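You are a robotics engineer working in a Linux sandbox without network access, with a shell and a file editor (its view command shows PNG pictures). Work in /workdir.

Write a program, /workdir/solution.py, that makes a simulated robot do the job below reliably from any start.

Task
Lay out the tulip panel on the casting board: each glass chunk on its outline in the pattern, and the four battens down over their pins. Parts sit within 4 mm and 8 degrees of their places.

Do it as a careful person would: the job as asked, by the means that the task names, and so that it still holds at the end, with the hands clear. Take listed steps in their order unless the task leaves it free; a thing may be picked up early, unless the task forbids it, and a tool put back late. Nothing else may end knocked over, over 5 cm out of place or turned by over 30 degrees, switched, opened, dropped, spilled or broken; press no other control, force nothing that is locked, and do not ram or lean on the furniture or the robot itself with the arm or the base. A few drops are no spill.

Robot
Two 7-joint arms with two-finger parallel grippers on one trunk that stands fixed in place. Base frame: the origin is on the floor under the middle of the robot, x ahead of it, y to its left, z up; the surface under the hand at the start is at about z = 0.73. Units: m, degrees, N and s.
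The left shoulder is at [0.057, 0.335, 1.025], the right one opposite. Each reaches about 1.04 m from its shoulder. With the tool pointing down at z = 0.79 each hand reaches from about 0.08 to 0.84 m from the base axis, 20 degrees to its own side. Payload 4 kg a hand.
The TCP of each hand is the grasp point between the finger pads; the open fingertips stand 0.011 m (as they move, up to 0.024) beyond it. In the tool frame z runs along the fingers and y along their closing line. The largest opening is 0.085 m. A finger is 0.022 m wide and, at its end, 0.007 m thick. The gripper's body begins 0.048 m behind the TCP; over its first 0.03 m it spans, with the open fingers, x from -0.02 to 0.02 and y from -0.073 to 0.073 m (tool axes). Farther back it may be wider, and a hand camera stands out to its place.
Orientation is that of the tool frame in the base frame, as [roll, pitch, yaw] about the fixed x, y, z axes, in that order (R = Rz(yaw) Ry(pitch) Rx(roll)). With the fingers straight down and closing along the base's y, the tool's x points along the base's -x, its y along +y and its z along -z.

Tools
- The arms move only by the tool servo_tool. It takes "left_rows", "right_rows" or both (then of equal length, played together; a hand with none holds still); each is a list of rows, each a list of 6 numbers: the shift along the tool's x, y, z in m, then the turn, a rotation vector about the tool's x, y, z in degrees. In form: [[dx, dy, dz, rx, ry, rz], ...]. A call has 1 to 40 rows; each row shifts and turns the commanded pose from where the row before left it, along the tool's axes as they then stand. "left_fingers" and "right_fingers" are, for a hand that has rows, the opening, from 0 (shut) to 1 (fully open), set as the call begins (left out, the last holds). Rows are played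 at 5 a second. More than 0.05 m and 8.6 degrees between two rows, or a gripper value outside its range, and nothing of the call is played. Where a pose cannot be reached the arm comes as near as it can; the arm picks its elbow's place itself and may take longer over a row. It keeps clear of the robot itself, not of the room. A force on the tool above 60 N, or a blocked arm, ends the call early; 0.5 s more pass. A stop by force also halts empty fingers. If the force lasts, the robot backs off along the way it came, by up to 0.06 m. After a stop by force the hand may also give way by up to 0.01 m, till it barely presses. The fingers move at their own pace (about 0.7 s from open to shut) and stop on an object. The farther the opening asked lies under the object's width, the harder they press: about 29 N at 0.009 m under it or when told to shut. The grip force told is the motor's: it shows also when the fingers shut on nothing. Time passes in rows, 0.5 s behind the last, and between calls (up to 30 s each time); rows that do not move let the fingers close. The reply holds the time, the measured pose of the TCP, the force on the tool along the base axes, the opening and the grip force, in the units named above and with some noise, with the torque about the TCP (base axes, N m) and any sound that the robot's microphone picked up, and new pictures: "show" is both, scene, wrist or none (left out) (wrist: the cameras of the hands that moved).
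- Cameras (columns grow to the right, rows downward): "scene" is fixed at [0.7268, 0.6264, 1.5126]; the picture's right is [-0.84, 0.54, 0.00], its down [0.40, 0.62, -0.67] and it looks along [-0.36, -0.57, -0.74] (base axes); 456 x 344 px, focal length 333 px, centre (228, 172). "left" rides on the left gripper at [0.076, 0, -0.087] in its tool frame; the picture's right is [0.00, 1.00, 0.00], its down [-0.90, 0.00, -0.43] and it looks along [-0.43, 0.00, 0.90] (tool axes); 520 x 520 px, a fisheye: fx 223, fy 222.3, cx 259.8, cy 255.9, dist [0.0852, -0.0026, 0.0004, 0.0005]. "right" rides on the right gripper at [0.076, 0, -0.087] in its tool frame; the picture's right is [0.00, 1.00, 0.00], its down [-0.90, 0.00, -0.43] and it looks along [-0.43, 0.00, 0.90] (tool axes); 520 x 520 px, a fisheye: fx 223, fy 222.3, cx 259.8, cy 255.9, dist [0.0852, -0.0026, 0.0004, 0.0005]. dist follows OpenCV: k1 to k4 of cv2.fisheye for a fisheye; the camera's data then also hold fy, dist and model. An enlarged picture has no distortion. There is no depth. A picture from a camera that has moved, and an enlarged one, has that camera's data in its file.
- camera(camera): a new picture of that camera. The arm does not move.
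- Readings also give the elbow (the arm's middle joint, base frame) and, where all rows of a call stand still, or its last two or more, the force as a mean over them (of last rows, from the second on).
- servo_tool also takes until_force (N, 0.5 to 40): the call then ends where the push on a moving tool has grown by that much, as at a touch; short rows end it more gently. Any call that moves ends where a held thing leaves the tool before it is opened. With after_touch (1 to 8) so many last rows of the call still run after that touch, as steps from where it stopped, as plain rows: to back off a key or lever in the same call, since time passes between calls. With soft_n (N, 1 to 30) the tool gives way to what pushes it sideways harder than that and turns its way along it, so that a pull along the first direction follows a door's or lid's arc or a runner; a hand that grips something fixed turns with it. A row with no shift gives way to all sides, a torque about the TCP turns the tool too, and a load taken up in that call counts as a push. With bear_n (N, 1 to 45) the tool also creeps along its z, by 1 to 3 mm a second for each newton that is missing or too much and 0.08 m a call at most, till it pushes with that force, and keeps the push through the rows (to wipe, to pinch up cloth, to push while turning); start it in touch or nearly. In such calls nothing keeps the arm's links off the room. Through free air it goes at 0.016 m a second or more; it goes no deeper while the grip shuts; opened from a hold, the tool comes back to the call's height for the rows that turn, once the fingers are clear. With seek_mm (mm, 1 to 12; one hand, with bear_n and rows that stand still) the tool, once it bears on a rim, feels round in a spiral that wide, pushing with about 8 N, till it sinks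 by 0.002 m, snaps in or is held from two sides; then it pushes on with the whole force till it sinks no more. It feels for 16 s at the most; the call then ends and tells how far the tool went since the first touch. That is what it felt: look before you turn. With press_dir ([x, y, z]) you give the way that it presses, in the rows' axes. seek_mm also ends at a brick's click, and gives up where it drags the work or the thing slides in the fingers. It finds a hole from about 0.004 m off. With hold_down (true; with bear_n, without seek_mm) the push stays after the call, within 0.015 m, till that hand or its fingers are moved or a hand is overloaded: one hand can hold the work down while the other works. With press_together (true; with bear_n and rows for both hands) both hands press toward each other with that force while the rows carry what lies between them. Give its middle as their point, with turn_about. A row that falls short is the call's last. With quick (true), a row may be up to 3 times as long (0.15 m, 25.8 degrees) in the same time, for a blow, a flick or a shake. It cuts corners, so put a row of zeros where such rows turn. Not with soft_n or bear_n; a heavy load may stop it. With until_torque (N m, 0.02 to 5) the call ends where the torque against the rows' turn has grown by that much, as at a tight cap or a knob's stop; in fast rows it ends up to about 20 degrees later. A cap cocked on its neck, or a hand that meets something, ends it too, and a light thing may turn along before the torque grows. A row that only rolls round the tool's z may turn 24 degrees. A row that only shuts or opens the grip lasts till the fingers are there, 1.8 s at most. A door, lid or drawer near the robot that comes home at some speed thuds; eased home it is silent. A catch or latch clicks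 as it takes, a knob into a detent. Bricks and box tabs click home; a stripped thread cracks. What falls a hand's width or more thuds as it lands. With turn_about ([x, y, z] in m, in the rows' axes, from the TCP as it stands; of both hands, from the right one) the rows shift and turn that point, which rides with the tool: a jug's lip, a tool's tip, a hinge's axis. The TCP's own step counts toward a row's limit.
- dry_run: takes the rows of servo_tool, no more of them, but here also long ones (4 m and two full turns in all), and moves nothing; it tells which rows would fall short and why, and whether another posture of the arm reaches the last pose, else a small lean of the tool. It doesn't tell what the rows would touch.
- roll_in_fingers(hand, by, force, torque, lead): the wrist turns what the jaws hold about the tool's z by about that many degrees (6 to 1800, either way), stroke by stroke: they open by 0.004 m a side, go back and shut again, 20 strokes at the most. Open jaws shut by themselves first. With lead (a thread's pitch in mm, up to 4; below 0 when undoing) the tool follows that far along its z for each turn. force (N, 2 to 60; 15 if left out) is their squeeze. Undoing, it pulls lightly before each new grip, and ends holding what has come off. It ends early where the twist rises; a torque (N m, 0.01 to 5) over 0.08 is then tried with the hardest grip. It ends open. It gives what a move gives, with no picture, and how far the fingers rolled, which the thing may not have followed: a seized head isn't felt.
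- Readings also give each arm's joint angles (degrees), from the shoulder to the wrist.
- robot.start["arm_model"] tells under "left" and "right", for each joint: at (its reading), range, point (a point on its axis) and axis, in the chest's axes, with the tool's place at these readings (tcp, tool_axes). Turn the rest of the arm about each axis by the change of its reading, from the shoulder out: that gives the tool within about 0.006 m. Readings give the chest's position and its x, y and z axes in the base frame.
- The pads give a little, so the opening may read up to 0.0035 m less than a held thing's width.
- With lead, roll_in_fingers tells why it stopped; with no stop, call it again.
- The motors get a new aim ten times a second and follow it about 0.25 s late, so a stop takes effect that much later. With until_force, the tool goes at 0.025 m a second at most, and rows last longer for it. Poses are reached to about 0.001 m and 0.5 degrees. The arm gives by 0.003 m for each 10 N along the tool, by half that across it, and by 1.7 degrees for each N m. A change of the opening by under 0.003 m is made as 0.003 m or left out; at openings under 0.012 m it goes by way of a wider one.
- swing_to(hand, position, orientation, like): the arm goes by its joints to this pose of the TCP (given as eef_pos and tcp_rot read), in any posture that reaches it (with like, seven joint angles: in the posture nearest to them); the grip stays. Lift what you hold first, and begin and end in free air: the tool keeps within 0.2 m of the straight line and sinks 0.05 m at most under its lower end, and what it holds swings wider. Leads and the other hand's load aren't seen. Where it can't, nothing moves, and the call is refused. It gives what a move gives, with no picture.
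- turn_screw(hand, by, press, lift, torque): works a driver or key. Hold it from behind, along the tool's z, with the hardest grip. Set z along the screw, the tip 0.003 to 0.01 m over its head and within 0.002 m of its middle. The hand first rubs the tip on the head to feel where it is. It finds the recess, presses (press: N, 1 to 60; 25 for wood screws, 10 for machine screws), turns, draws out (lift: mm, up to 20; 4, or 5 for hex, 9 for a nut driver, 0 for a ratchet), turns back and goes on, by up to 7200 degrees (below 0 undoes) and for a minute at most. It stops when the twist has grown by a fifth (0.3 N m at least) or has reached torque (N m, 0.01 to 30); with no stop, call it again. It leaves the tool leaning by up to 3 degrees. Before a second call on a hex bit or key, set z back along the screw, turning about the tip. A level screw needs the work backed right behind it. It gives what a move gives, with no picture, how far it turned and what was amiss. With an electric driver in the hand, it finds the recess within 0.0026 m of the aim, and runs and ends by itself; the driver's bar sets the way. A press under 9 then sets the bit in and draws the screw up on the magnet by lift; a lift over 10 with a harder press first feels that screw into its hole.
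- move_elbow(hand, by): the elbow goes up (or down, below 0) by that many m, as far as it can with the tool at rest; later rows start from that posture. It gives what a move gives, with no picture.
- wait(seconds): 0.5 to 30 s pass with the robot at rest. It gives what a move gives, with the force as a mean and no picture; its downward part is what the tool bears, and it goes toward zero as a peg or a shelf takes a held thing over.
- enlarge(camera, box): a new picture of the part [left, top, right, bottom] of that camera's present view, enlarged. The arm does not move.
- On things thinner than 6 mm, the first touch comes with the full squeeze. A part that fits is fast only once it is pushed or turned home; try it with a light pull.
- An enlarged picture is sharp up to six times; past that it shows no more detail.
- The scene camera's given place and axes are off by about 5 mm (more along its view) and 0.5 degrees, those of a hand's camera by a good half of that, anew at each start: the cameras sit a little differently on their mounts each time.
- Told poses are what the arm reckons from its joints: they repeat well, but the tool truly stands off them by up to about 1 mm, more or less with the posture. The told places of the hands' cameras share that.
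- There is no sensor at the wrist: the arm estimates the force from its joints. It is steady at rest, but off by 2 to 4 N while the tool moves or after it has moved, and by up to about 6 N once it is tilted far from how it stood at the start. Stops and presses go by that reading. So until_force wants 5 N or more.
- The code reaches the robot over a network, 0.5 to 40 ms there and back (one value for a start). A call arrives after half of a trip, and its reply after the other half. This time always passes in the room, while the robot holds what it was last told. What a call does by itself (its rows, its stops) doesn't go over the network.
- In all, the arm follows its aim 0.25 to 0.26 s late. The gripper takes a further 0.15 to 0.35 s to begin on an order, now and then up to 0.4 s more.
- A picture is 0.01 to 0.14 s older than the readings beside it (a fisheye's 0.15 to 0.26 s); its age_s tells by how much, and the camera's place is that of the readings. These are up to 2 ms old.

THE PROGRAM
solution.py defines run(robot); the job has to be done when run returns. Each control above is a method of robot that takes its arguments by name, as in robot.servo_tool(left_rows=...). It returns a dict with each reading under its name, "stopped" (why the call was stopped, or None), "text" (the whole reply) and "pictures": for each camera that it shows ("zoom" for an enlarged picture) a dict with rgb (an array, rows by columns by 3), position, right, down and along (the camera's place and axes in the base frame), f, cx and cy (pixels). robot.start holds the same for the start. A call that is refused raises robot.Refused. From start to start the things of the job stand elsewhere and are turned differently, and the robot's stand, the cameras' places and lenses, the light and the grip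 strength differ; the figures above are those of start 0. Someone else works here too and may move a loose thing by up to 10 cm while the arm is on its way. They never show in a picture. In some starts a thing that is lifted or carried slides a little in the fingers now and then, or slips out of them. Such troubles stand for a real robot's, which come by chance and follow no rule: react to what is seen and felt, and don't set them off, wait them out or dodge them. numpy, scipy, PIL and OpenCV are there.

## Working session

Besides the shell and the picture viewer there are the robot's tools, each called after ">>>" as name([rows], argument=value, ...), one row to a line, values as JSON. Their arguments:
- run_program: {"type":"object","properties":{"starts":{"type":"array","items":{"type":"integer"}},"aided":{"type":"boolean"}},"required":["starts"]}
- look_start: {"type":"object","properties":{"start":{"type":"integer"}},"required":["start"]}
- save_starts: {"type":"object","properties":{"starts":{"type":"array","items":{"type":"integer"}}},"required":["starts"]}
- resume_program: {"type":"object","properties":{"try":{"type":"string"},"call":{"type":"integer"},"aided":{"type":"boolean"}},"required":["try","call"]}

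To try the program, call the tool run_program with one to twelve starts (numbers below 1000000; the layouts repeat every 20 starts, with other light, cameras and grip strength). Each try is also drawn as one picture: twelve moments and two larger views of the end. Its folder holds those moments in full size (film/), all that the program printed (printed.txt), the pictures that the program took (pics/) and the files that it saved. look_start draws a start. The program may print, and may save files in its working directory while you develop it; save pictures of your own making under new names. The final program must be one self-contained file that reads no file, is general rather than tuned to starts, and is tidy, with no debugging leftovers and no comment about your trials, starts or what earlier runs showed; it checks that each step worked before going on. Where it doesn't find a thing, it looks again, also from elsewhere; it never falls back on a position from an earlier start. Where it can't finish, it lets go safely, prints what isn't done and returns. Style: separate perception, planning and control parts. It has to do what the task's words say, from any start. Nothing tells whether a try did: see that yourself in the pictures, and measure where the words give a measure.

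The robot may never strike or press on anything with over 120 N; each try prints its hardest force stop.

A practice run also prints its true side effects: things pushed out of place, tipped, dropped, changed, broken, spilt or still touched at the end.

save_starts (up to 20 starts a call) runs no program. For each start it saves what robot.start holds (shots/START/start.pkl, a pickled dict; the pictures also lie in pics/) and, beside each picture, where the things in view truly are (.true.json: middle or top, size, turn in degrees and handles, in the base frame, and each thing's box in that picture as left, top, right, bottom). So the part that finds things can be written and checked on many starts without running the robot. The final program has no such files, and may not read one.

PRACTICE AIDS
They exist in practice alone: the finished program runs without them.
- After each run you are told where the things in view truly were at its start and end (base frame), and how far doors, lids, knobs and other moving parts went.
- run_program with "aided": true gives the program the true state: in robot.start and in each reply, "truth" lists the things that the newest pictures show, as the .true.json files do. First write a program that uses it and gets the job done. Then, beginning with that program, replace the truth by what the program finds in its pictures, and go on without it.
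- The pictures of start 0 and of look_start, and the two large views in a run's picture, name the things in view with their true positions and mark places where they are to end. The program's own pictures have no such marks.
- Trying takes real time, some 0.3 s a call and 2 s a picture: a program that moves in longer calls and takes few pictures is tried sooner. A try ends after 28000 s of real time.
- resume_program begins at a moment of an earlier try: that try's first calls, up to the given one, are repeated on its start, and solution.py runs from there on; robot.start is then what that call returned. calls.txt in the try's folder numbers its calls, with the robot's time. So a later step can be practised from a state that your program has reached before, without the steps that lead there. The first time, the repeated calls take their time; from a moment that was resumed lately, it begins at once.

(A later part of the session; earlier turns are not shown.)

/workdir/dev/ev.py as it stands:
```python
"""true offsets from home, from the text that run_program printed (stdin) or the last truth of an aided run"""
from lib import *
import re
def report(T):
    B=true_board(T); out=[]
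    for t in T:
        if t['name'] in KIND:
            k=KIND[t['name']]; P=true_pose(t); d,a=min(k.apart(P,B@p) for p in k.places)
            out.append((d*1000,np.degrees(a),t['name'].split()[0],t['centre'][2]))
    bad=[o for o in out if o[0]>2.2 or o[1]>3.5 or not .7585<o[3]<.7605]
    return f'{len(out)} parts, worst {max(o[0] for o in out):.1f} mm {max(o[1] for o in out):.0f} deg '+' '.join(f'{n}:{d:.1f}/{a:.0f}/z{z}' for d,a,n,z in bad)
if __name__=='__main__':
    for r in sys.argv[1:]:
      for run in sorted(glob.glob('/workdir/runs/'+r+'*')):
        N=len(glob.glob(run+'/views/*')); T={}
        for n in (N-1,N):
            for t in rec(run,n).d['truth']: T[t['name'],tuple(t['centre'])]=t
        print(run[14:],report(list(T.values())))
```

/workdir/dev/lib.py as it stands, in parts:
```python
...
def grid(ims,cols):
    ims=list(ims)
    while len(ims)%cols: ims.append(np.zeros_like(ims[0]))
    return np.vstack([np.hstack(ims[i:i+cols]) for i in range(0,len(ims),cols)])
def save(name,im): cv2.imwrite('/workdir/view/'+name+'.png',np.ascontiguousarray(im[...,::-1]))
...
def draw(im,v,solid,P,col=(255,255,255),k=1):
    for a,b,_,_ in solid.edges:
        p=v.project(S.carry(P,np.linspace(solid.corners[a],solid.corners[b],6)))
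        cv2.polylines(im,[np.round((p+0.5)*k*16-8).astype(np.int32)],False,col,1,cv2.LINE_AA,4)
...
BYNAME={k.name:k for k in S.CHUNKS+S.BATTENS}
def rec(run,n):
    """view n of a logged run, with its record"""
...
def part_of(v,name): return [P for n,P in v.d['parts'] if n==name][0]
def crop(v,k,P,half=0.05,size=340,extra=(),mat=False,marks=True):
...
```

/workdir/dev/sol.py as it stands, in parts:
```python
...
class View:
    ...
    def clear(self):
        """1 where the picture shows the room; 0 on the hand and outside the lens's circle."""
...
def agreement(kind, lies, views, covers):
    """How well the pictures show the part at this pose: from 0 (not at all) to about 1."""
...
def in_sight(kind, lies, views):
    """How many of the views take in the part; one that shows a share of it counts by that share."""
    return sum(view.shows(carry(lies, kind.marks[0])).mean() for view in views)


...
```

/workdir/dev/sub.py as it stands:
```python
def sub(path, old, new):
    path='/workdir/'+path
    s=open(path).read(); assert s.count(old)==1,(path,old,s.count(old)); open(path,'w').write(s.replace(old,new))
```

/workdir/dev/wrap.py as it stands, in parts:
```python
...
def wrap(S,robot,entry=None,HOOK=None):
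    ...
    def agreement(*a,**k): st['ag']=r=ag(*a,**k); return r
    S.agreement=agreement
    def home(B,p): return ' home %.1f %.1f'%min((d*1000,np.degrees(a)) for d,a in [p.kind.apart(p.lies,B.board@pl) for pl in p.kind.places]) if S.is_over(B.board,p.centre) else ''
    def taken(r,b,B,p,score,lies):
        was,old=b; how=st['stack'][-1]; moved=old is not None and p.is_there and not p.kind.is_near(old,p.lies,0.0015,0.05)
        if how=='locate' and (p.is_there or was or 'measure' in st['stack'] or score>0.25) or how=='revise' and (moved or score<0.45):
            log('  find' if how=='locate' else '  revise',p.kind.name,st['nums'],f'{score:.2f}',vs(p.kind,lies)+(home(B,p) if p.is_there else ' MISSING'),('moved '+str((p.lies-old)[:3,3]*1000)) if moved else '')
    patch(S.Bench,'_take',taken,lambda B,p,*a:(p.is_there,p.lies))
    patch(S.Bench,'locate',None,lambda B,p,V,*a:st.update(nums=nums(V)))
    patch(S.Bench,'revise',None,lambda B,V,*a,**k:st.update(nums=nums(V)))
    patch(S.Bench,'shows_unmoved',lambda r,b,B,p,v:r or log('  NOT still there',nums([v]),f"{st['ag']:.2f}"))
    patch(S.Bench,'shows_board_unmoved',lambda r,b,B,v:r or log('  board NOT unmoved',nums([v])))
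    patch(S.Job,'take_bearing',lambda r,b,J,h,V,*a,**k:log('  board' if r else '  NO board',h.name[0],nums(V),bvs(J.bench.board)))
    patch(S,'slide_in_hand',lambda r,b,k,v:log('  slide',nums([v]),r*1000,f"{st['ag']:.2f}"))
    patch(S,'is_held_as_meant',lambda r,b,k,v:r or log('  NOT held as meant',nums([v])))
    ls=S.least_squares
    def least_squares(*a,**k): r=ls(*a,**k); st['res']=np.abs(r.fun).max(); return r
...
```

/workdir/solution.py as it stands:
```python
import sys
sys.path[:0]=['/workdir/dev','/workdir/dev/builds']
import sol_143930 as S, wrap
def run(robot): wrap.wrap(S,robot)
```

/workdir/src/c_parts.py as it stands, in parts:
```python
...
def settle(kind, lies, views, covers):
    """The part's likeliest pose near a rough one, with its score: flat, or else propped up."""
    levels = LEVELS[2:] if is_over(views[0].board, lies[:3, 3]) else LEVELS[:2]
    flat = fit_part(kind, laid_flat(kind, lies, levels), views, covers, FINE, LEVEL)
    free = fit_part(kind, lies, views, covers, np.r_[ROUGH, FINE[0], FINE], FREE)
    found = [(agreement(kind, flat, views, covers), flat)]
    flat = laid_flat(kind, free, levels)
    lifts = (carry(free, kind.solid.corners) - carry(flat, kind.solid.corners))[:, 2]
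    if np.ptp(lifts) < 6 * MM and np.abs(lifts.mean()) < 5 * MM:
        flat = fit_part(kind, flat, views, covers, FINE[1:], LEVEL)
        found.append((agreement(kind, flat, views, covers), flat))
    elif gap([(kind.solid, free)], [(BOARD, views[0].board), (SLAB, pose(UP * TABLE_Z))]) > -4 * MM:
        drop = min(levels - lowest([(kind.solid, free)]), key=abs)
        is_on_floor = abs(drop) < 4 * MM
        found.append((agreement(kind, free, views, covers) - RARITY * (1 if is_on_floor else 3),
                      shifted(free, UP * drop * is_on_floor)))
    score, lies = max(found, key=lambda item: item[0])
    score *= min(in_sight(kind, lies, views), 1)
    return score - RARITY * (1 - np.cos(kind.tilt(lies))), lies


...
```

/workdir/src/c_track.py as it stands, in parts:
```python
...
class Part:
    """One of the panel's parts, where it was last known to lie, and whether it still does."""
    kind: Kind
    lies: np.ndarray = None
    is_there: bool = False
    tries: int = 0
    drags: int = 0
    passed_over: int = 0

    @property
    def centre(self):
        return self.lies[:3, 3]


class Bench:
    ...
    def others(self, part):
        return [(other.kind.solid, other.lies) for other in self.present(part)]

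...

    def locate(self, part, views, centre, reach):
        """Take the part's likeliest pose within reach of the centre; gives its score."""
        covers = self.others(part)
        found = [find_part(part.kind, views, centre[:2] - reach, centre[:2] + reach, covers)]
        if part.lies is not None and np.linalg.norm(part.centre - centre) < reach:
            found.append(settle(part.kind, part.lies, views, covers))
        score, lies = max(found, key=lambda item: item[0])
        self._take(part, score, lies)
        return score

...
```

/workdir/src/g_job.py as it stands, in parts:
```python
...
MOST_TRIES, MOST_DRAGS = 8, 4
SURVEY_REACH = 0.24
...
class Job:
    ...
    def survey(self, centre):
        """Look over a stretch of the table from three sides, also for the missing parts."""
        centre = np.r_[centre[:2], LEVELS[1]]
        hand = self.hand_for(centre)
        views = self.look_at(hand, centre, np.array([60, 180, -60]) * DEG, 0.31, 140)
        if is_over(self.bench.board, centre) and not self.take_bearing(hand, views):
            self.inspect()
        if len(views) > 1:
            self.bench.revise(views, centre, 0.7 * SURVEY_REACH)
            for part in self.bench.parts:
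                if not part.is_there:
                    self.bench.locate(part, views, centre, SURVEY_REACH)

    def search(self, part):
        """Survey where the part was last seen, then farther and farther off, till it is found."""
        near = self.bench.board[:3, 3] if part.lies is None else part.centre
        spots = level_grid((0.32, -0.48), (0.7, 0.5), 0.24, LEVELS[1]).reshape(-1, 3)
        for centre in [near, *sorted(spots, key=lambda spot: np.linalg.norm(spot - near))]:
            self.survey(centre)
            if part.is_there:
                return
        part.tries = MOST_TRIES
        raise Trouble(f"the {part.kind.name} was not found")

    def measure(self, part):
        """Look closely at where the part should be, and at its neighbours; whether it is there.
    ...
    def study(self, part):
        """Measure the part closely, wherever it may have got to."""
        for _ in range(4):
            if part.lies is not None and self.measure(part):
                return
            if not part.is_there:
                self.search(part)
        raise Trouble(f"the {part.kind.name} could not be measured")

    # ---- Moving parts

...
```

```bash
cd /workdir; grep -n cream runs/026_start85/log.txt | cut -c1-170 | head -24; for s in 76 47 49 52; do dev/odd.sh 026_start$s | cut -c1-170; done
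```

```text
8:   67 r  34 c15    find cream chunk v5,6,7 0.44 at[ 269 -644  751] t180/0 err[ -87.6 -848.1   -0. ] y-10 
89:  873 r 640 c224 LAY cream chunk 1
90:  888 r 656 c228   find cream chunk v89,90 0.11 at[ 165 -674  751] t180/0 err[-195.8 -881.9    0. ] y-101 MISSING 
91:  906 r 667 c232   find cream chunk v89,90,91,92 0.20 at[ 162 -679  741] t0/0 err[-197.7 -886.5  -10. ] y81 MISSING 
95:  931 r 690 c240   find cream chunk v93,94,95 0.30 at[ 147 -794  750] t90/0 err[-212.7 -994.6   -1. ] y81 MISSING 
97:  953 r 704 c246   find cream chunk v96,97,98 0.68 at[ 150 -670  751] t0/0 err[-210.  -877.8    0. ] y80 moved [-118.9  -26.3    0. ]
98:  968 r 722 c250   find cream chunk v99,100 0.24 at[ 189 -662  770] t7/0 err[-167.4 -865.2   19.2] y171 MISSING 
99:  981 r 733 c254   find cream chunk v99,100,101,102 0.11 at[ 140 -746  741] t0/0 err[-220. -954.  -10.] y81 MISSING 
103: 1027 r 770 c267   find cream chunk v106,107,108 0.68 at[ 150 -669  751] t0/0 err[-209.4 -877.1    0. ] y81 
104: 1049 r 789 c271   find cream chunk v109,110 0.22 at[ 188 -661  770] t7/0 err[-168.1 -865.1   18.8] y171 MISSING 
105: 1065 r 801 c275   find cream chunk v109,110,111,112 0.12 at[ 141 -681  740] t90/0 err[-218.6 -888.7  -11. ] y81 MISSING 
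109: 1112 r 841 c288   find cream chunk v116,117,118 0.69 at[ 150 -669  751] t0/0 err[-210.1 -877.3    0. ] y81 
110: 1131 r 859 c292   find cream chunk v119,120 0.22 at[ 189 -661  770] t7/0 err[-167.7 -864.6   18.5] y171 MISSING 
111: 1148 r 870 c296   find cream chunk v119,120,121,122 0.10 at[ 139 -746  741] t0/0 err[-220.2 -954.3  -10. ] y81 MISSING 
116: 1202 r 919 c310   find cream chunk v126,127,128 0.68 at[ 150 -670  751] t0/0 err[-209.2 -877.9    0. ] y81 
117: 1202 r 919 c310   TROUBLE study the cream chunk could not be measured
119: 1219 r 935 c316 LAY cream chunk 2
120: 1236 r 950 c320   find cream chunk v132,133 0.22 at[ 201 -659  745] t97/0 err[-155.5 -863.4   -5.5] y-56 MISSING 
121: 1249 r 962 c324   find cream chunk v132,133,134,135 0.14 at[ 142 -681  740] t90/0 err[-218.1 -888.7  -11. ] y81 MISSING 
125: 1291 r1001 c337   find cream chunk v139,140,141 0.65 at[ 150 -669  751] t0/0 err[-209.8 -876.9    0. ] y81 
126: 1303 r1012 c341   find cream chunk v142,143 0.23 at[ 224 -660  745] t88/0 err[-139.7 -864.2   -5.8] y-87 MISSING 
128: 1320 r1028 c347   find cream chunk v142,143,144,145 0.10 at[ 142 -681  740] t90/0 err[-218.3 -888.5  -11. ] y81 MISSING 
133: 1361 r1075 c361   find cream chunk v149,150,151 0.65 at[ 150 -670  751] t0/0 err[-209.6 -877.5    0. ] y81 
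134: 1372 r1086 c365   find cream chunk v152,153 0.19 at[ 201 -659  744] t97/0 err[-155.6 -863.4   -6. ] y-53 MISSING 
== 026_start76
r 79 c30 find teal chunk v12,13,14 0.48 at[576 229 751] t0/0 err[0.2 0.3 0. ] y0  
r 385 c144 find cream chunk v55,56 0.79 at[440 -57 759] t0/0 err[ 1.3 0.4 -0. ] y0 home 2.1 0.3  <cream chunk>
r 488 c183 LAY cream chunk 2 
r 500 c187 find cream chunk v71,72 0.72 at[440 -57 759] t0/0 err[ 0.9 0.5 -0. ] y0 home 2.2 0.3  
r 500 c187 ODD drag cream chunk 
r 562 c208 TROUBLE take the left hand did not get hold of the brown chunk <brown chunk>
r 575 c214 revise brown chunk v78,79,80 0.00 at[501 164 751] t0/0 err[ -5.8 -95.8 0. ] y-1 MISSING  
r 575 c214 LAY brown chunk 2 
r 615 c227 lowered [ 0.2 -0.1 3.2] [-0.2 0.1 0.2] F [-1.3 -0.3 1.3] True 
r 654 c244 STOP ['travel'] stopped in row 8 (left hand): the held thing left the tool; the commanded pose is now the measured one <purple chunk>
r 654 c244 TROUBLE travel the purple chunk slipped out of the fingers 
r 668 c250 LAY purple chunk 2 
r 777 c293 STOP ['travel'] stopped in row 4 (right hand): the held thing left the tool; the commanded pose is now the measured one <short batten>
r 777 c293 TROUBLE travel the short batten slipped out of the fingers 
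r 790 c299 LAY short batten 2 
r 879 c337 revise brown chunk v127,128 0.33 at[402 10 759] t0/0 err[-0.7 -0.4 0. ] y-1 home 1.0 0.1  
r 994 c383 revise purple chunk v143,144,145,146 0.43 at[ 414 -128 759] t0/0 err[-0.4 0.6 0. ] y-0 home 0.7 0.7  <long batten>
r1002 c384 FINAL lon 0.7 0.1 lon 0.7 0.2 sho 0.3 0.2 sho 0.8 0.3 blu 1.9 0.3 pin 1.7 0.1 ora 0.5 0.1 red 0.9 0.7 yel 0.8 0.4 cre 1.1 0.2 gre 0.8 0.1 tea 0.3 0.2 bro 1.3 0
swings 0 real  1343
== 026_start47
r 250 c81 NOT still there v31 0.27 <orange chunk>
r 314 c102 find orange chunk v37,38 0.62 at[ 572 -208 759] t0/0 err[-0.9 0.4 -0. ] y-1 home 2.8 0.8 moved [-2.4 -0.4 0.2] 
r 314 c102 LAY orange chunk 2 
r 322 c106 find orange chunk v39,40 0.66 at[ 573 -209 759] t0/0 err[-0.6 0.2 0. ] y-1 home 2.7 1.0  
r 322 c106 ODD drag orange chunk 
r 356 c120 find red chunk v43,44 0.46 at[425 125 751] t0/0 err[-1.1 -0.5 0. ] y-2  <red chunk>
r 412 c140 find red chunk v50,51 0.51 at[ 577 -164 759] t0/0 err[-0.5 -0.6 0. ] y-0 home 2.2 0.3  
r 425 c144 find red chunk v50,51,52,53 0.55 at[ 578 -163 759] t0/0 err[-0.1 -0.6 0. ] y-0 home 2.3 0.1  
r 474 c158 board NOT unmoved v58 <yellow chunk>
r 491 c164 lowered [1.1 0.3 8.7] [ 0.1 -0.1 -0.3] F [-1.1 -0.3 0.5] True 
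r 491 c164 TROUBLE put_home the yellow chunk would not go down in its place 
r 492 c165 put_aside 
r 500 c167 lowered [ 0.3 -0.4 8.6] [-0.1 0.2 -0.2] F [-0.7 0.8 1.8] True 
r 516 c175 revise short batten v61,62,63 1.13 at[ 581 -412 752] t0/0 err[-1.6 -0.4 0. ] y-1 moved [-1.4 0.5 0. ] 
r 516 c175 LAY red chunk 2 
r 540 c183 find red chunk v64,65,66,67 0.55 at[ 578 -164 759] t0/0 err[ 0. -0.7 0. ] y-0 home 2.4 0.2  
r 540 c183 ODD drag red chunk 
r 576 c196 LAY yellow chunk 2 
r 589 c200 find yellow chunk v72,73 0.41 at[445 27 751] t0/0 err[-0.5 0.2 0. ] y-3 moved [-0.6 0.3 -8.6] 
r 602 c204 find yellow chunk v72,73,74,75 0.44 at[445 27 751] t0/0 err[-0.3 0.1 0. ] y-2  
r 622 c212 board NOT unmoved v78 
r 650 c224 find yellow chunk v81,82 0.52 at[ 592 -253 759] t0/0 err[-0.7 -0.3 0. ] y1 home 2.3 0.6 moved [-1.8 -1.7 -0.2] 
r 665 c228 NO board r v81,82,83,84 [ 535.4 -162.5 747.8] y-91.01 err[0.4 0.5] 
r 728 c250 lowered [ 0.4 -0.1 2.8] [ 0. 0.1 -0.2] F [-1.3 0.5 0.9] True <cream chunk>
r 739 c256 revise red chunk v92,93 0.66 at[ 575 -164 759] t0/0 err[-2.5 -1.1 0. ] y-0 home 0.4 0.2 moved [-1.5 0.4 0. ] 
r 787 c276 revise red chunk v99,100 0.81 at[ 577 -163 759] t0/0 err[-1.2 -0.2 -0. ] y-0 home 2.5 0.5 moved [ 2.3 -0. 0. ] <green chunk>
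r 787 c276 LAY red chunk 3 
r 875 c300 lowered [ 1.3 -0.3 2.5] [ 0.2 0.3 -0. ] F [-1.2 -0.5 1.4] True <teal chunk>
r 904 c312 NOT still there v114 0.31 <brown chunk>
r 944 c329 find brown chunk v118,119 0.76 at[470 -94 759] t0/0 err[ 0.2 -0.2 -0. ] y-1 home 2.1 0.8 moved [ 2.2 -1.6 -0.1] 
r 989 c341 NOT still there v124 0.22 <purple chunk>
r1058 c366 find purple chunk v130,131 0.65 at[ 468 -232 759] t0/0 err[-0.8 -0.7 0. ] y0 home 2.2 0.2 moved [-0.7 1.5 -0.5] 
r1096 c379 revise long batten v136,137 1.03 at[ 584 -362 752] t0/0 err[0.7 0.2 0. ] y-1 moved [1.7 0.4 0. ] <short batten>
r1111 c387 slide v140 [0. 0. 0.] 0.13 
r1160 c407 lowered [ 1.4 0.2 15.9] [-0. -0.4 0.2] F [-2.1 -0.8 0.4] True 
r1167 c408 STOP ['seek'] stopped in row 1 (right hand): it sank and bears again, or is held from two sides; the commanded pose is now the measured one 
r1167 c408 sought [ -4.6 0. -16.6] 1, 1.0247] chest axes: [[1.0, 0.0, 0.0], [0.0, 1.0, 0.0], [0.0, 0.0, 1.0]] stopped in row 1 (right hand): it sank a 
r1178 c414 revise brown chunk v148,149 0.23 at[469 -93 759] t0/0 err[-0.5 0.7 -0. ] y-1 MISSING  
r1178 c414 find brown chunk v148,149 0.23 at[469 -94 759] t0/0 err[-0.5 0.6 0. ] y-1 MISSING  
r1178 c414 SEEK brown chunk 2 
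r1192 c418 find brown chunk v150,151 0.74 at[470 -94 759] t0/0 err[ 0.1 -0.1 -0. ] y-1 home 2.3 0.9  
r1239 c437 revise red chunk v157,158 0.38 at[ 578 -162 759] t0/0 err[-0.2 0.7 0. ] y0 home 1.9 0.4 moved [1.6 0.2 0. ] <long batten>
r1278 c450 lowered [ 0.2 1. 18.4] [-0. -0.4 0.1] F [-0.9 0.1 1.3] True 
r1283 c451 STOP ['seek'] stopped in row 1 (right hand): it sank and bears again, or is held from two sides; the commanded pose is now the measured one 
r1283 c451 sought [ -1. -2. -17.4] 1, 1.0247] chest axes: [[1.0, 0.0, 0.0], [0.0, 1.0, 0.0], [0.0, 0.0, 1.0]] stopped in row 1 (right hand): it sank a 
r1294 c457 LAY brown chunk 3 
r1322 c469 revise red chunk v168,169,170,171 0.49 at[ 575 -164 759] t0/0 err[-2.8 -1. -0. ] y-1 home 0.3 0.4 moved [-2. -0.3 0. ] 
r1322 c469 revise brown chunk v168,169,170,171 0.41 at[470 -95 759] t0/0 err[ 0.2 -0.8 0. ] y-0 home 2.2 0.3  
r1322 c469 revise purple chunk v168,169,170,171 0.43 at[ 467 -230 759] t0/0 err[-1.7 0.6 0. ] y0 home 2.8 0.1  
r1322 c469 LAY purple chunk 2 
r1335 c473 ODD drag purple chunk 
r1375 c489 revise brown chunk v176,177,178,179 0.43 at[470 -94 759] t0/0 err[ 0.1 -0.1 0. ] y-0 home 1.8 0.1  
r1375 c489 revise purple chunk v176,177,178,179 0.41 at[ 468 -231 759] t0/0 err[-0.9 1.3 0. ] y0 home 1.9 0.4  
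r1383 c490 FINAL lon 1.2 0.0 lon 0.5 0.4 sho 0.5 0.0 sho 1.0 0.2 blu 1.3 0.2 pin 1.4 0.4 ora 0.4 0.5 red 0.3 0.5 yel 2.3 1.4 cre 1.2 1.3 gre 1.3 0.7 tea 0.8 0.4 bro 1.8 0
swings 3 real  1725
== 026_start49
r 22 c9 FOUND board v4 [448. -68. 748.] y-90.00 err[-1. -1.] 
r 91 c31 find yellow chunk v12,13,14 0.48 at[457 223 751] t0/0 err[-0.3 -1.1 0. ] y-1  
r 91 c31 find teal chunk v12,13,14 0.55 at[537 255 751] t0/0 err[-0.5 -2.1 0. ] y-0  
r 264 c86 lowered [ 0.3 -0.5 3.1] [-0.3 -0.3 0.2] F [-1.9 1. 0.5] True <orange chunk>
r 376 c132 LAY red chunk 2 
r 410 c146 STOP ['travel'] stopped in row 4 (left hand): the held thing left the tool; the commanded pose is now the measured one <cream chunk>
r 410 c146 TROUBLE travel the cream chunk slipped out of the fingers 
r 423 c152 LAY cream chunk 2 
r 444 c159 STOP ['take'] stopped in row 16 (left hand): the force on the tool changed by as much as was asked; the commanded pose now lies on the row' 
r 446 c160 TROUBLE take the left hand did not get hold of the cream chunk 
r 458 c166 revise cream chunk v64,65,66 -0.00 at[430 282 751] t0/0 err[-37. -40.2 0. ] y0 MISSING  
r 458 c166 LAY cream chunk 3 
r 626 c229 NOT still there v90 0.31 <brown chunk>
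r 773 c290 slide v113 [-0. 0. 0.] 0.15 <short batten>
r 791 c297 revise long batten v114,115 1.06 at[ 389 -260 752] t0/0 err[-1.5 0.2 0. ] y-0 moved [-1.7 0.2 0. ] 
r 802 c301 revise long batten v116,117 1.09 at[ 390 -260 752] t0/0 err[ 0.2 -0.2 0. ] y-0 moved [ 1.6 -0.4 0. ] 
r 836 c316 revise brown chunk v121,122 0.44 at[384 3 759] t0/0 err[-0.6 -0.8 0. ] y-0 home 0.9 0.1  
r 848 c320 revise short batten v123,124 1.03 at[ 445 -190 760] t0/0 err[ 0.5 -0.6 0. ] y-1 home 1.4 0.6 moved [ 1.6 -0.2 0. ] <long batten>
r 932 c354 revise red chunk v135,136 0.70 at[492 -69 759] t0/0 err[ 0.1 -0.3 0. ] y-1 home 2.4 0.5 moved [ 1.6 -0. 0. ] 
r 948 c362 revise short batten v137,138,139,140 1.12 at[ 444 -190 760] t0/0 err[-0.9 -0.6 0. ] y-0 home 0.7 0.2 moved [-1.9 0.2 0. ] 
r 948 c362 revise red chunk v137,138,139,140 0.72 at[490 -70 759] t0/0 err[-2.1 -1.1 -0. ] y-0 home 1.2 0.5 moved [-2. -0.3 0. ] 
r 948 c362 revise purple chunk v137,138,139,140 0.43 at[ 382 -136 759] t0/0 err[-1.2 0.3 0. ] y0 home 0.6 0.3  
r 955 c363 FINAL lon 0.8 0.0 lon 1.1 0.1 sho 0.7 0.2 sho 1.0 0.1 blu 0.9 0.3 pin 1.1 0.1 ora 1.9 0.8 red 1.2 0.5 yel 1.0 1.0 cre 1.0 0.7 gre 1.0 0.9 tea 0.6 0.0 bro 1.5 0
swings 0 real  1296
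== 026_start52
r 12 c3 FOUND board v1 [428. -68. 748.] y-165.00 err[-6. 3.] 
r 21 c5 FOUND board v2 [436. -64. 748.] y-165.00 err[2. 7.] 
r 103 c32 find pink chunk v12,13,14 0.67 at[520 355 751] t0/0 err[ 2.1 -0.5 0. ] y-0  
r 103 c32 find orange chunk v12,13,14 0.52 at[329 145 751] t0/0 err[2.1 0.3 0. ] y0  
r 103 c32 find brown chunk v12,13,14 0.63 at[421 151 751] t0/0 err[ 2.4 -0.2 -0. ] y-0  
r 158 c42 STOP ['travel'] stopped in row 4 (left hand): the held thing left the tool; the commanded pose is now the measured one <blue chunk>
r 158 c42 TROUBLE travel the blue chunk slipped out of the fingers 
r 170 c48 LAY blue chunk 2 
r 276 c90 revise cream chunk v36,37 0.49 at[317 218 751] t0/0 err[-0.1 -0.7 0. ] y-0 moved [-1.5 -0.2 0. ] <orange chunk>
r 318 c106 find orange chunk v41,42 0.72 at[ 405 -127 759] t0/0 err[ 0.8 -0.1 0. ] y-0 home 3.7 0.6 moved [ 1.9 -3.7 -0. ] 
r 318 c106 LAY orange chunk 2 
r 328 c110 find orange chunk v43,44 0.75 at[ 405 -127 759] t0/0 err[ 1.1 -0.2 0. ] y0 home 3.7 0.5  
r 328 c110 ODD drag orange chunk 
r 385 c132 TROUBLE take the right hand did not get hold of the red chunk <red chunk>
r 406 c140 revise red chunk v50,51,52 0.00 at[322 283 751] t0/0 err[-20.5 17.6 0. ] y8 MISSING  
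r 406 c140 revise yellow chunk v50,51,52 0.65 at[420 248 751] t0/0 err[0.5 1.3 0. ] y2 moved [-0.8 1.3 0. ] 
r 406 c140 revise purple chunk v50,51,52 0.49 at[319 382 751] t0/0 err[0.9 0.3 0. ] y-1 moved [-1.1 1.2 0. ] 
r 406 c140 LAY red chunk 2 
r 510 c176 lowered [ 0.7 -0.4 4.4] [-0.2 0. 0.2] F [-0.7 -0.3 3.5] True <yellow chunk>
r 602 c214 lowered [0.4 0. 3.4] [ 0. 0.2 -0. ] F [-0.4 -0.1 3.1] True <green chunk>
r 912 c330 hand_over <short batten>
r 914 c331 STOP ['travel'] stopped in row 5 (right hand): the held thing left the tool; the commanded pose is now the measured one 
r 914 c331 TROUBLE travel the short batten slipped out of the fingers 
r 927 c337 LAY short batten 2 
r 964 c350 hand_over 
r1144 c419 FINAL lon 0.4 0.1 lon 1.1 0.0 sho 0.6 0.2 sho 0.6 0.2 blu 0.4 0.2 pin 2.0 0.1 ora 1.5 0.6 red 0.5 0.2 yel 0.8 0.3 cre 0.6 0.0 gre 0.2 0.1 tea 0.6 0.6 bro 0.4 0
swings 2 real  1477
```

```bash
cd /workdir/dev; python - <<'E'
from lib import *
k=BYNAME['cream chunk']; ims=[]
for ns,after in (((5,6,7),12),((96,97,98),99)):
    P=part_of(rec('026_start85',after),'cream chunk'); V=[rec('026_start85',n) for n in ns]
    print(P[:3,3],[round(S.in_sight(k,P,[v]),2) for v in V],[round(S.agreement(k,P,[v],()),2) for v in V])
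    for v in V:
        im=v.rgb.copy(); draw(im,v,k.solid,P,(255,0,0)); ims.append(cv2.resize(im,(400,400),interpolation=cv2.INTER_AREA))
save('x',grid(ims,3))
E
```

```text
[ 0.27 -0.64  0.75] [np.float64(0.0), np.float64(0.36), np.float64(0.35)] [np.float64(0.0), np.float64(0.54), np.float64(0.83)]
[ 0.15 -0.67  0.75] [np.float64(0.0), np.float64(0.0), np.float64(1.0)] [np.float64(0.0), np.float64(0.0), np.float64(0.68)]
```

View /workdir/view/x.png

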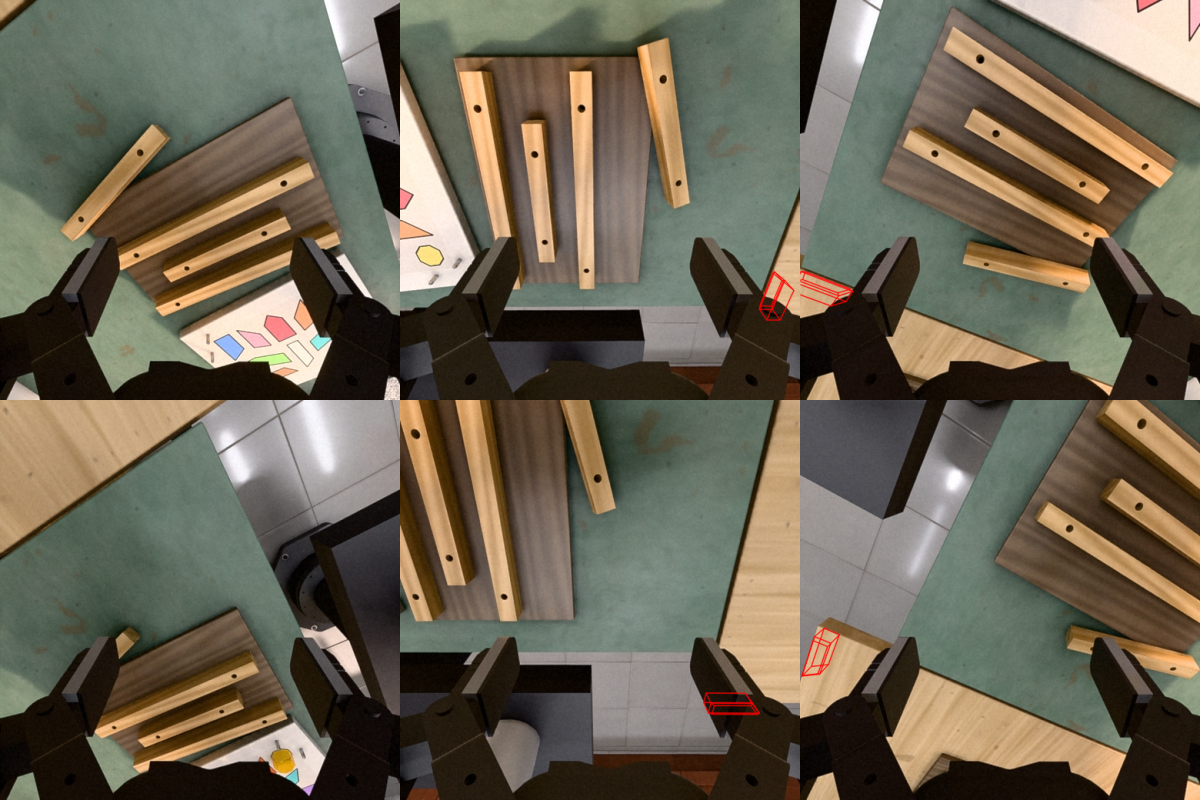

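```bash
cd /workdir/dev; python ev.py 026 | cut -c1-200; python - <<'E'
from lib import *
ims=[]; run='026_start47'
for name,ns in (('red chunk',(168,169,170,171)),('purple chunk',(168,169,170,171)),('brown chunk',(148,149,150,151))):
    k=BYNAME[name]
    for n in ns:
        v=rec(run,n); P=part_of(rec(run,172 if n>160 else 152),name); ims.append(crop(v,k,P,0.055,280))
save('x',grid(ims,4))
E
```

```text
026_start41 14 parts, worst 1.9 mm 0 deg 
026_start47 14 parts, worst 2.2 mm 1 deg 
026_start49 14 parts, worst 2.1 mm 1 deg 
026_start52 14 parts, worst 2.0 mm 1 deg 
026_start54 14 parts, worst 2.7 mm 1 deg red:2.2/0/z0.759 yellow:2.2/0/z0.759 purple:2.7/0/z0.759
026_start58 14 parts, worst 2.3 mm 2 deg blue:2.3/2/z0.759
026_start76 14 parts, worst 2.2 mm 1 deg 
026_start85 14 parts, worst 263.9 mm 91 deg cream:263.9/91/z0.751 green:2.3/1/z0.759
```

View /workdir/view/x.png

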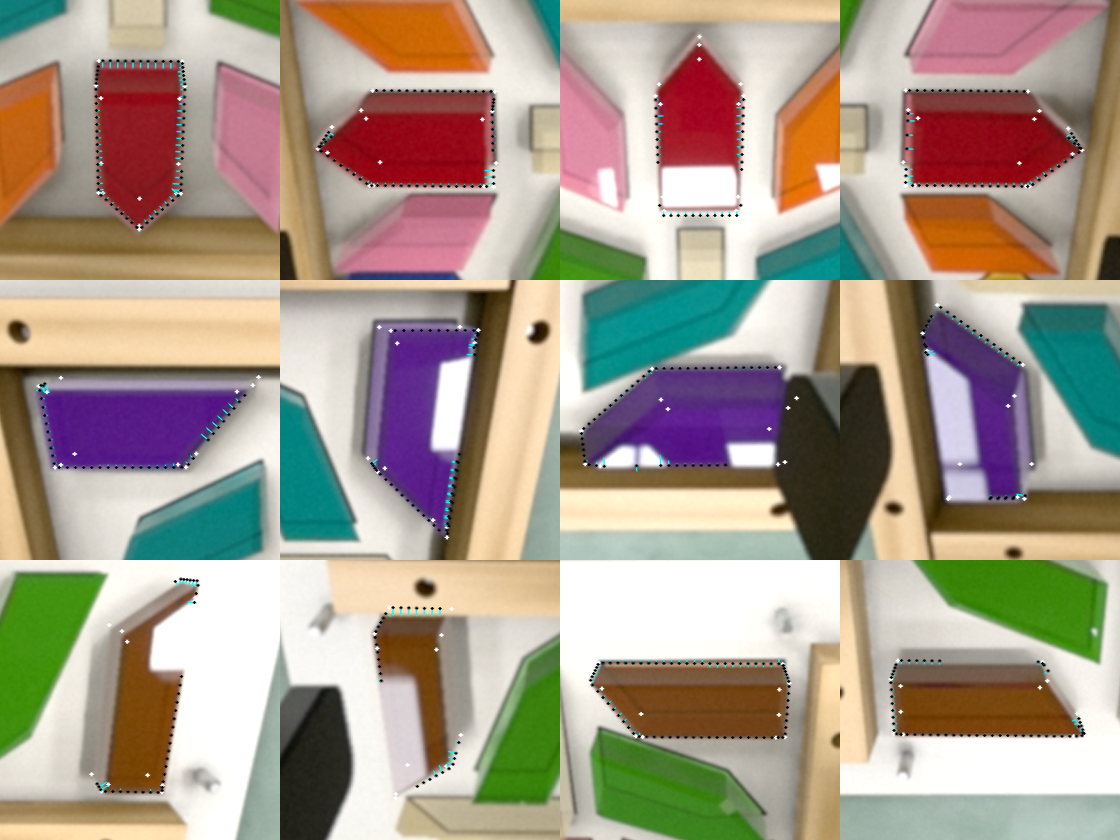

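```bash
cd /workdir/dev; python - <<'E'
from sub import sub
sub('src/c_parts.py','''    score *= min(in_sight(kind, lies, views), 1)
''','''    score *= np.clip(in_sight(kind, lies, views) - 0.5, 0, 1)  # One view alone may deceive.
''')
sub('src/c_track.py','''    passed_over: int = 0

''','''    passed_over: int = 0
    false_leads: list = field(default_factory=list)  # Poses that a close look has refuted.

''')
sub('src/c_track.py','''    def locate(self, part, views, centre, reach):
        """Take the part's likeliest pose within reach of the centre; gives its score."""
        covers = self.others(part)
''','''    def locate(self, part, views, centre, reach, ruled_out=()):
        """Take the part's likeliest pose within reach of the centre; gives its score."""
        covers = self.others(part) + [(part.kind.solid, lies) for lies in ruled_out]
''')
sub('src/g_job.py','''                    self.bench.locate(part, views, centre, SURVEY_REACH)
''','''                    self.bench.locate(part, views, centre, SURVEY_REACH, part.false_leads)
''')
sub('src/g_job.py','''            if part.is_there:
                return
        part.tries = MOST_TRIES
''','''            if part.is_there:
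                return
        if not part.false_leads:
            part.tries = MOST_TRIES
        part.false_leads.clear()
''')
sub('src/g_job.py','''        for _ in range(4):
            if part.lies is not None and self.measure(part):
                return
            if not part.is_there:
                self.search(part)
''','''        for _ in range(4):
            leads = [part.lies] if part.is_there else []
            if part.lies is not None and self.measure(part):
                return
            if not part.is_there:
                part.false_leads += leads
                self.search(part)
''')
sub('dev/wrap.py',"lambda B,p,V,*a:st.update(nums=nums(V)))","lambda B,p,V,*a,**k:st.update(nums=nums(V)))")
E
sed -n '/def measure/,/Moving parts/p' ../src/g_job.py; cat t_settle.py | head -30; grep -h "find " ../runs/026_*/log.txt | grep -v 026_start85 | awk '{for(i=1;i<=NF;i++) if($i ~ /^v[0-9,]+$/) print $(i-2), $(i+1)}' | sort | awk '{a[$1]=a[$1]" "$2} END{for(k in a){n=split(a[k],x," "); printf "%s n=%d low:",k,n; for(i=1;i<=8;i++) printf " %s",x[i]; print ""}}'
```

```text
    def measure(self, part):
        """Look closely at where the part should be, and at its neighbours; whether it is there.

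        Views from both long sides do if it plainly lies flat; else its ends are viewed, too.
        """
        kind, centre = part.kind, part.centre
        is_on_board = is_over(self.bench.board, centre)
        lengthwise = part.lies[:3, :3] @ kind.lengthwise
        distance = (0.19 if is_on_board else 0.16) + 0.55 * kind.radius
        half_size = 140 if is_on_board or kind.is_batten else 115
        hand, views = self.hand_for(centre), []
        for sides in LONG_SIDES, ENDS:
            headings = np.arctan2(lengthwise[1], lengthwise[0]) + sides
            views += self.look_at(hand, centre, headings, distance, half_size)
            if len(views) > 1:
                if is_on_board and not self.take_bearing(hand, views, unsure=part):
                    self.look_over_board(hand)
                score = self.bench.locate(part, views, centre, 0.06 + kind.radius)
                if part.is_there and np.linalg.norm(part.centre - centre) > 30 * MM:
                    return False
                if score > PLAINLY_THERE and kind.tilt(part.lies) < DEG:
                    break
        if len(views) > 1:
            self.bench.revise(views, centre, 0.09, but=part)
        return len(views) > 1 and part.is_there

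    def study(self, part):
        """Measure the part closely, wherever it may have got to."""
        for _ in range(4):
            leads = [part.lies] if part.is_there else []
            if part.lies is not None and self.measure(part):
                return
            if not part.is_there:
                part.false_leads += leads
                self.search(part)
        raise Trouble(f"the {part.kind.name} could not be measured")

    # ---- Moving parts
"""settle() on the recorded measure views of flat parts, against the truth; usage: t_settle.py tag"""
from lib import *
from multiprocessing import Pool
cv2.setNumThreads(1)
def bbmid(k,P):
    o=k.solid.outline; mid=(o.min(0)+o.max(0))/2; return S.carry(P,np.array([[*mid,0]]))[0]
def items():
    import re
    out=[]
    for run in sorted(glob.glob('/workdir/runs/018*')):
        for l in open(run+'/log.txt'):
            m=re.search(r' board [lr] v(\d+),(\d+) ',l) or re.search(r'find .* v(\d+),(\d+) ',l)
            if m: out.append((run,int(m[1]),int(m[2])))
    return sorted(set(out))
def one(it):
    V=[rec(it[0],n) for n in it[1:]]; out=[]
    target=S.carry(V[0].pose,S.UP[None]*0.2)[0]
    for i,(n,P) in enumerate(V[0].d['parts']):
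        k=BYNAME[n]
        if P is None or np.linalg.norm((P[:3,3]-target)[:2])>0.08 or S.in_sight(k,P,V)<1.5: continue
        ts=[t for v in V for t in v.d['truth'] if KIND.get(t['name']) is k and t['tilt']==0 and np.linalg.norm(bbmid(k,P)-t['centre'])<0.008]
        if not ts: continue
        C=[(BYNAME[m].solid,Q) for j,(m,Q) in enumerate(V[0].d['parts']) if Q is not None and j!=i]
        sc,F=S.settle(k,P,V,C); e=(bbmid(k,F)-ts[0]['centre'])*1000
        out.append((it,n,sc,np.linalg.norm(e),np.degrees(k.tilt(F)),S.is_over(V[0].board,P[:3,3])))
    return out
if __name__=='__main__':
    R=sum(Pool(2).map(one,items()),[]); pickle.dump(R,open(f'settle_{sys.argv[1]}.pkl','wb'))
    for nm,sel in (('glass off',lambda r:'chunk' in r[1] and not r[5]),('glass on',lambda r:'chunk' in r[1] and r[5]),('wood',lambda r:'batten' in r[1])):
        A=np.array([r[2:5] for r in R if sel(r)])
orange n=33 low: 0.50 0.51 0.51 0.52 0.52 0.53 0.55 0.58
purple n=38 low: 0.32 0.43 0.44 0.49 0.50 0.50 0.50 0.52
brown n=31 low: 0.23 0.40 0.49 0.49 0.62 0.63 0.64 0.65
red n=36 low: 0.44 0.46 0.49 0.50 0.51 0.51 0.51 0.52
yellow n=29 low: 0.40 0.41 0.44 0.46 0.46 0.47 0.48 0.50
cream n=128 low: 0.10 0.10 0.10 0.10 0.10 0.10 0.10 0.11
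pink n=26 low: 0.53 0.56 0.56 0.61 0.63 0.64 0.66 0.66
short n=55 low: 0.69 0.70 0.74 0.76 0.77 0.79 0.90 0.94
long n=48 low: 0.98 0.98 0.98 0.99 1.00 1.01 1.01 1.02
teal n=30 low: 0.30 0.36 0.39 0.47 0.48 0.50 0.53 0.53
green n=26 low: 0.45 0.46 0.48 0.57 0.59 0.60 0.60 0.63
blue n=27 low: 0.45 0.53 0.57 0.59 0.65 0.66 0.67 0.68
```

```bash
cd /workdir; ls; ls runs | tail -5; wc -l src/*.py; cat dev/mk.sh
```

```text
dev
pics
runs
shots
solution.py
src
start0
view
026_start52
026_start54
026_start58
026_start76
026_start85
  320 src/a_model.py
  177 src/b_view.py
  282 src/c_parts.py
  109 src/c_plate.py
  114 src/c_track.py
  135 src/d_motion.py
  343 src/e_plan.py
  202 src/f_control.py
  404 src/g_job.py
 2086 total
#!/bin/bash
# builds the development solution.py: a frozen copy of the sources plus the logging wrapper
cd /workdir; n=sol_$(date +%H%M%S); mkdir -p dev/builds; cat src/*.py > dev/builds/$n.py; cp dev/builds/$n.py dev/sol.py
cat > solution.py <<E2
import sys
sys.path[:0]=['/workdir/dev','/workdir/dev/builds']
import $n as S, wrap
def run(robot): wrap.wrap(S,robot)
E2
python -c "import sys; sys.path.insert(0,'/workdir/dev'); import sol"
```

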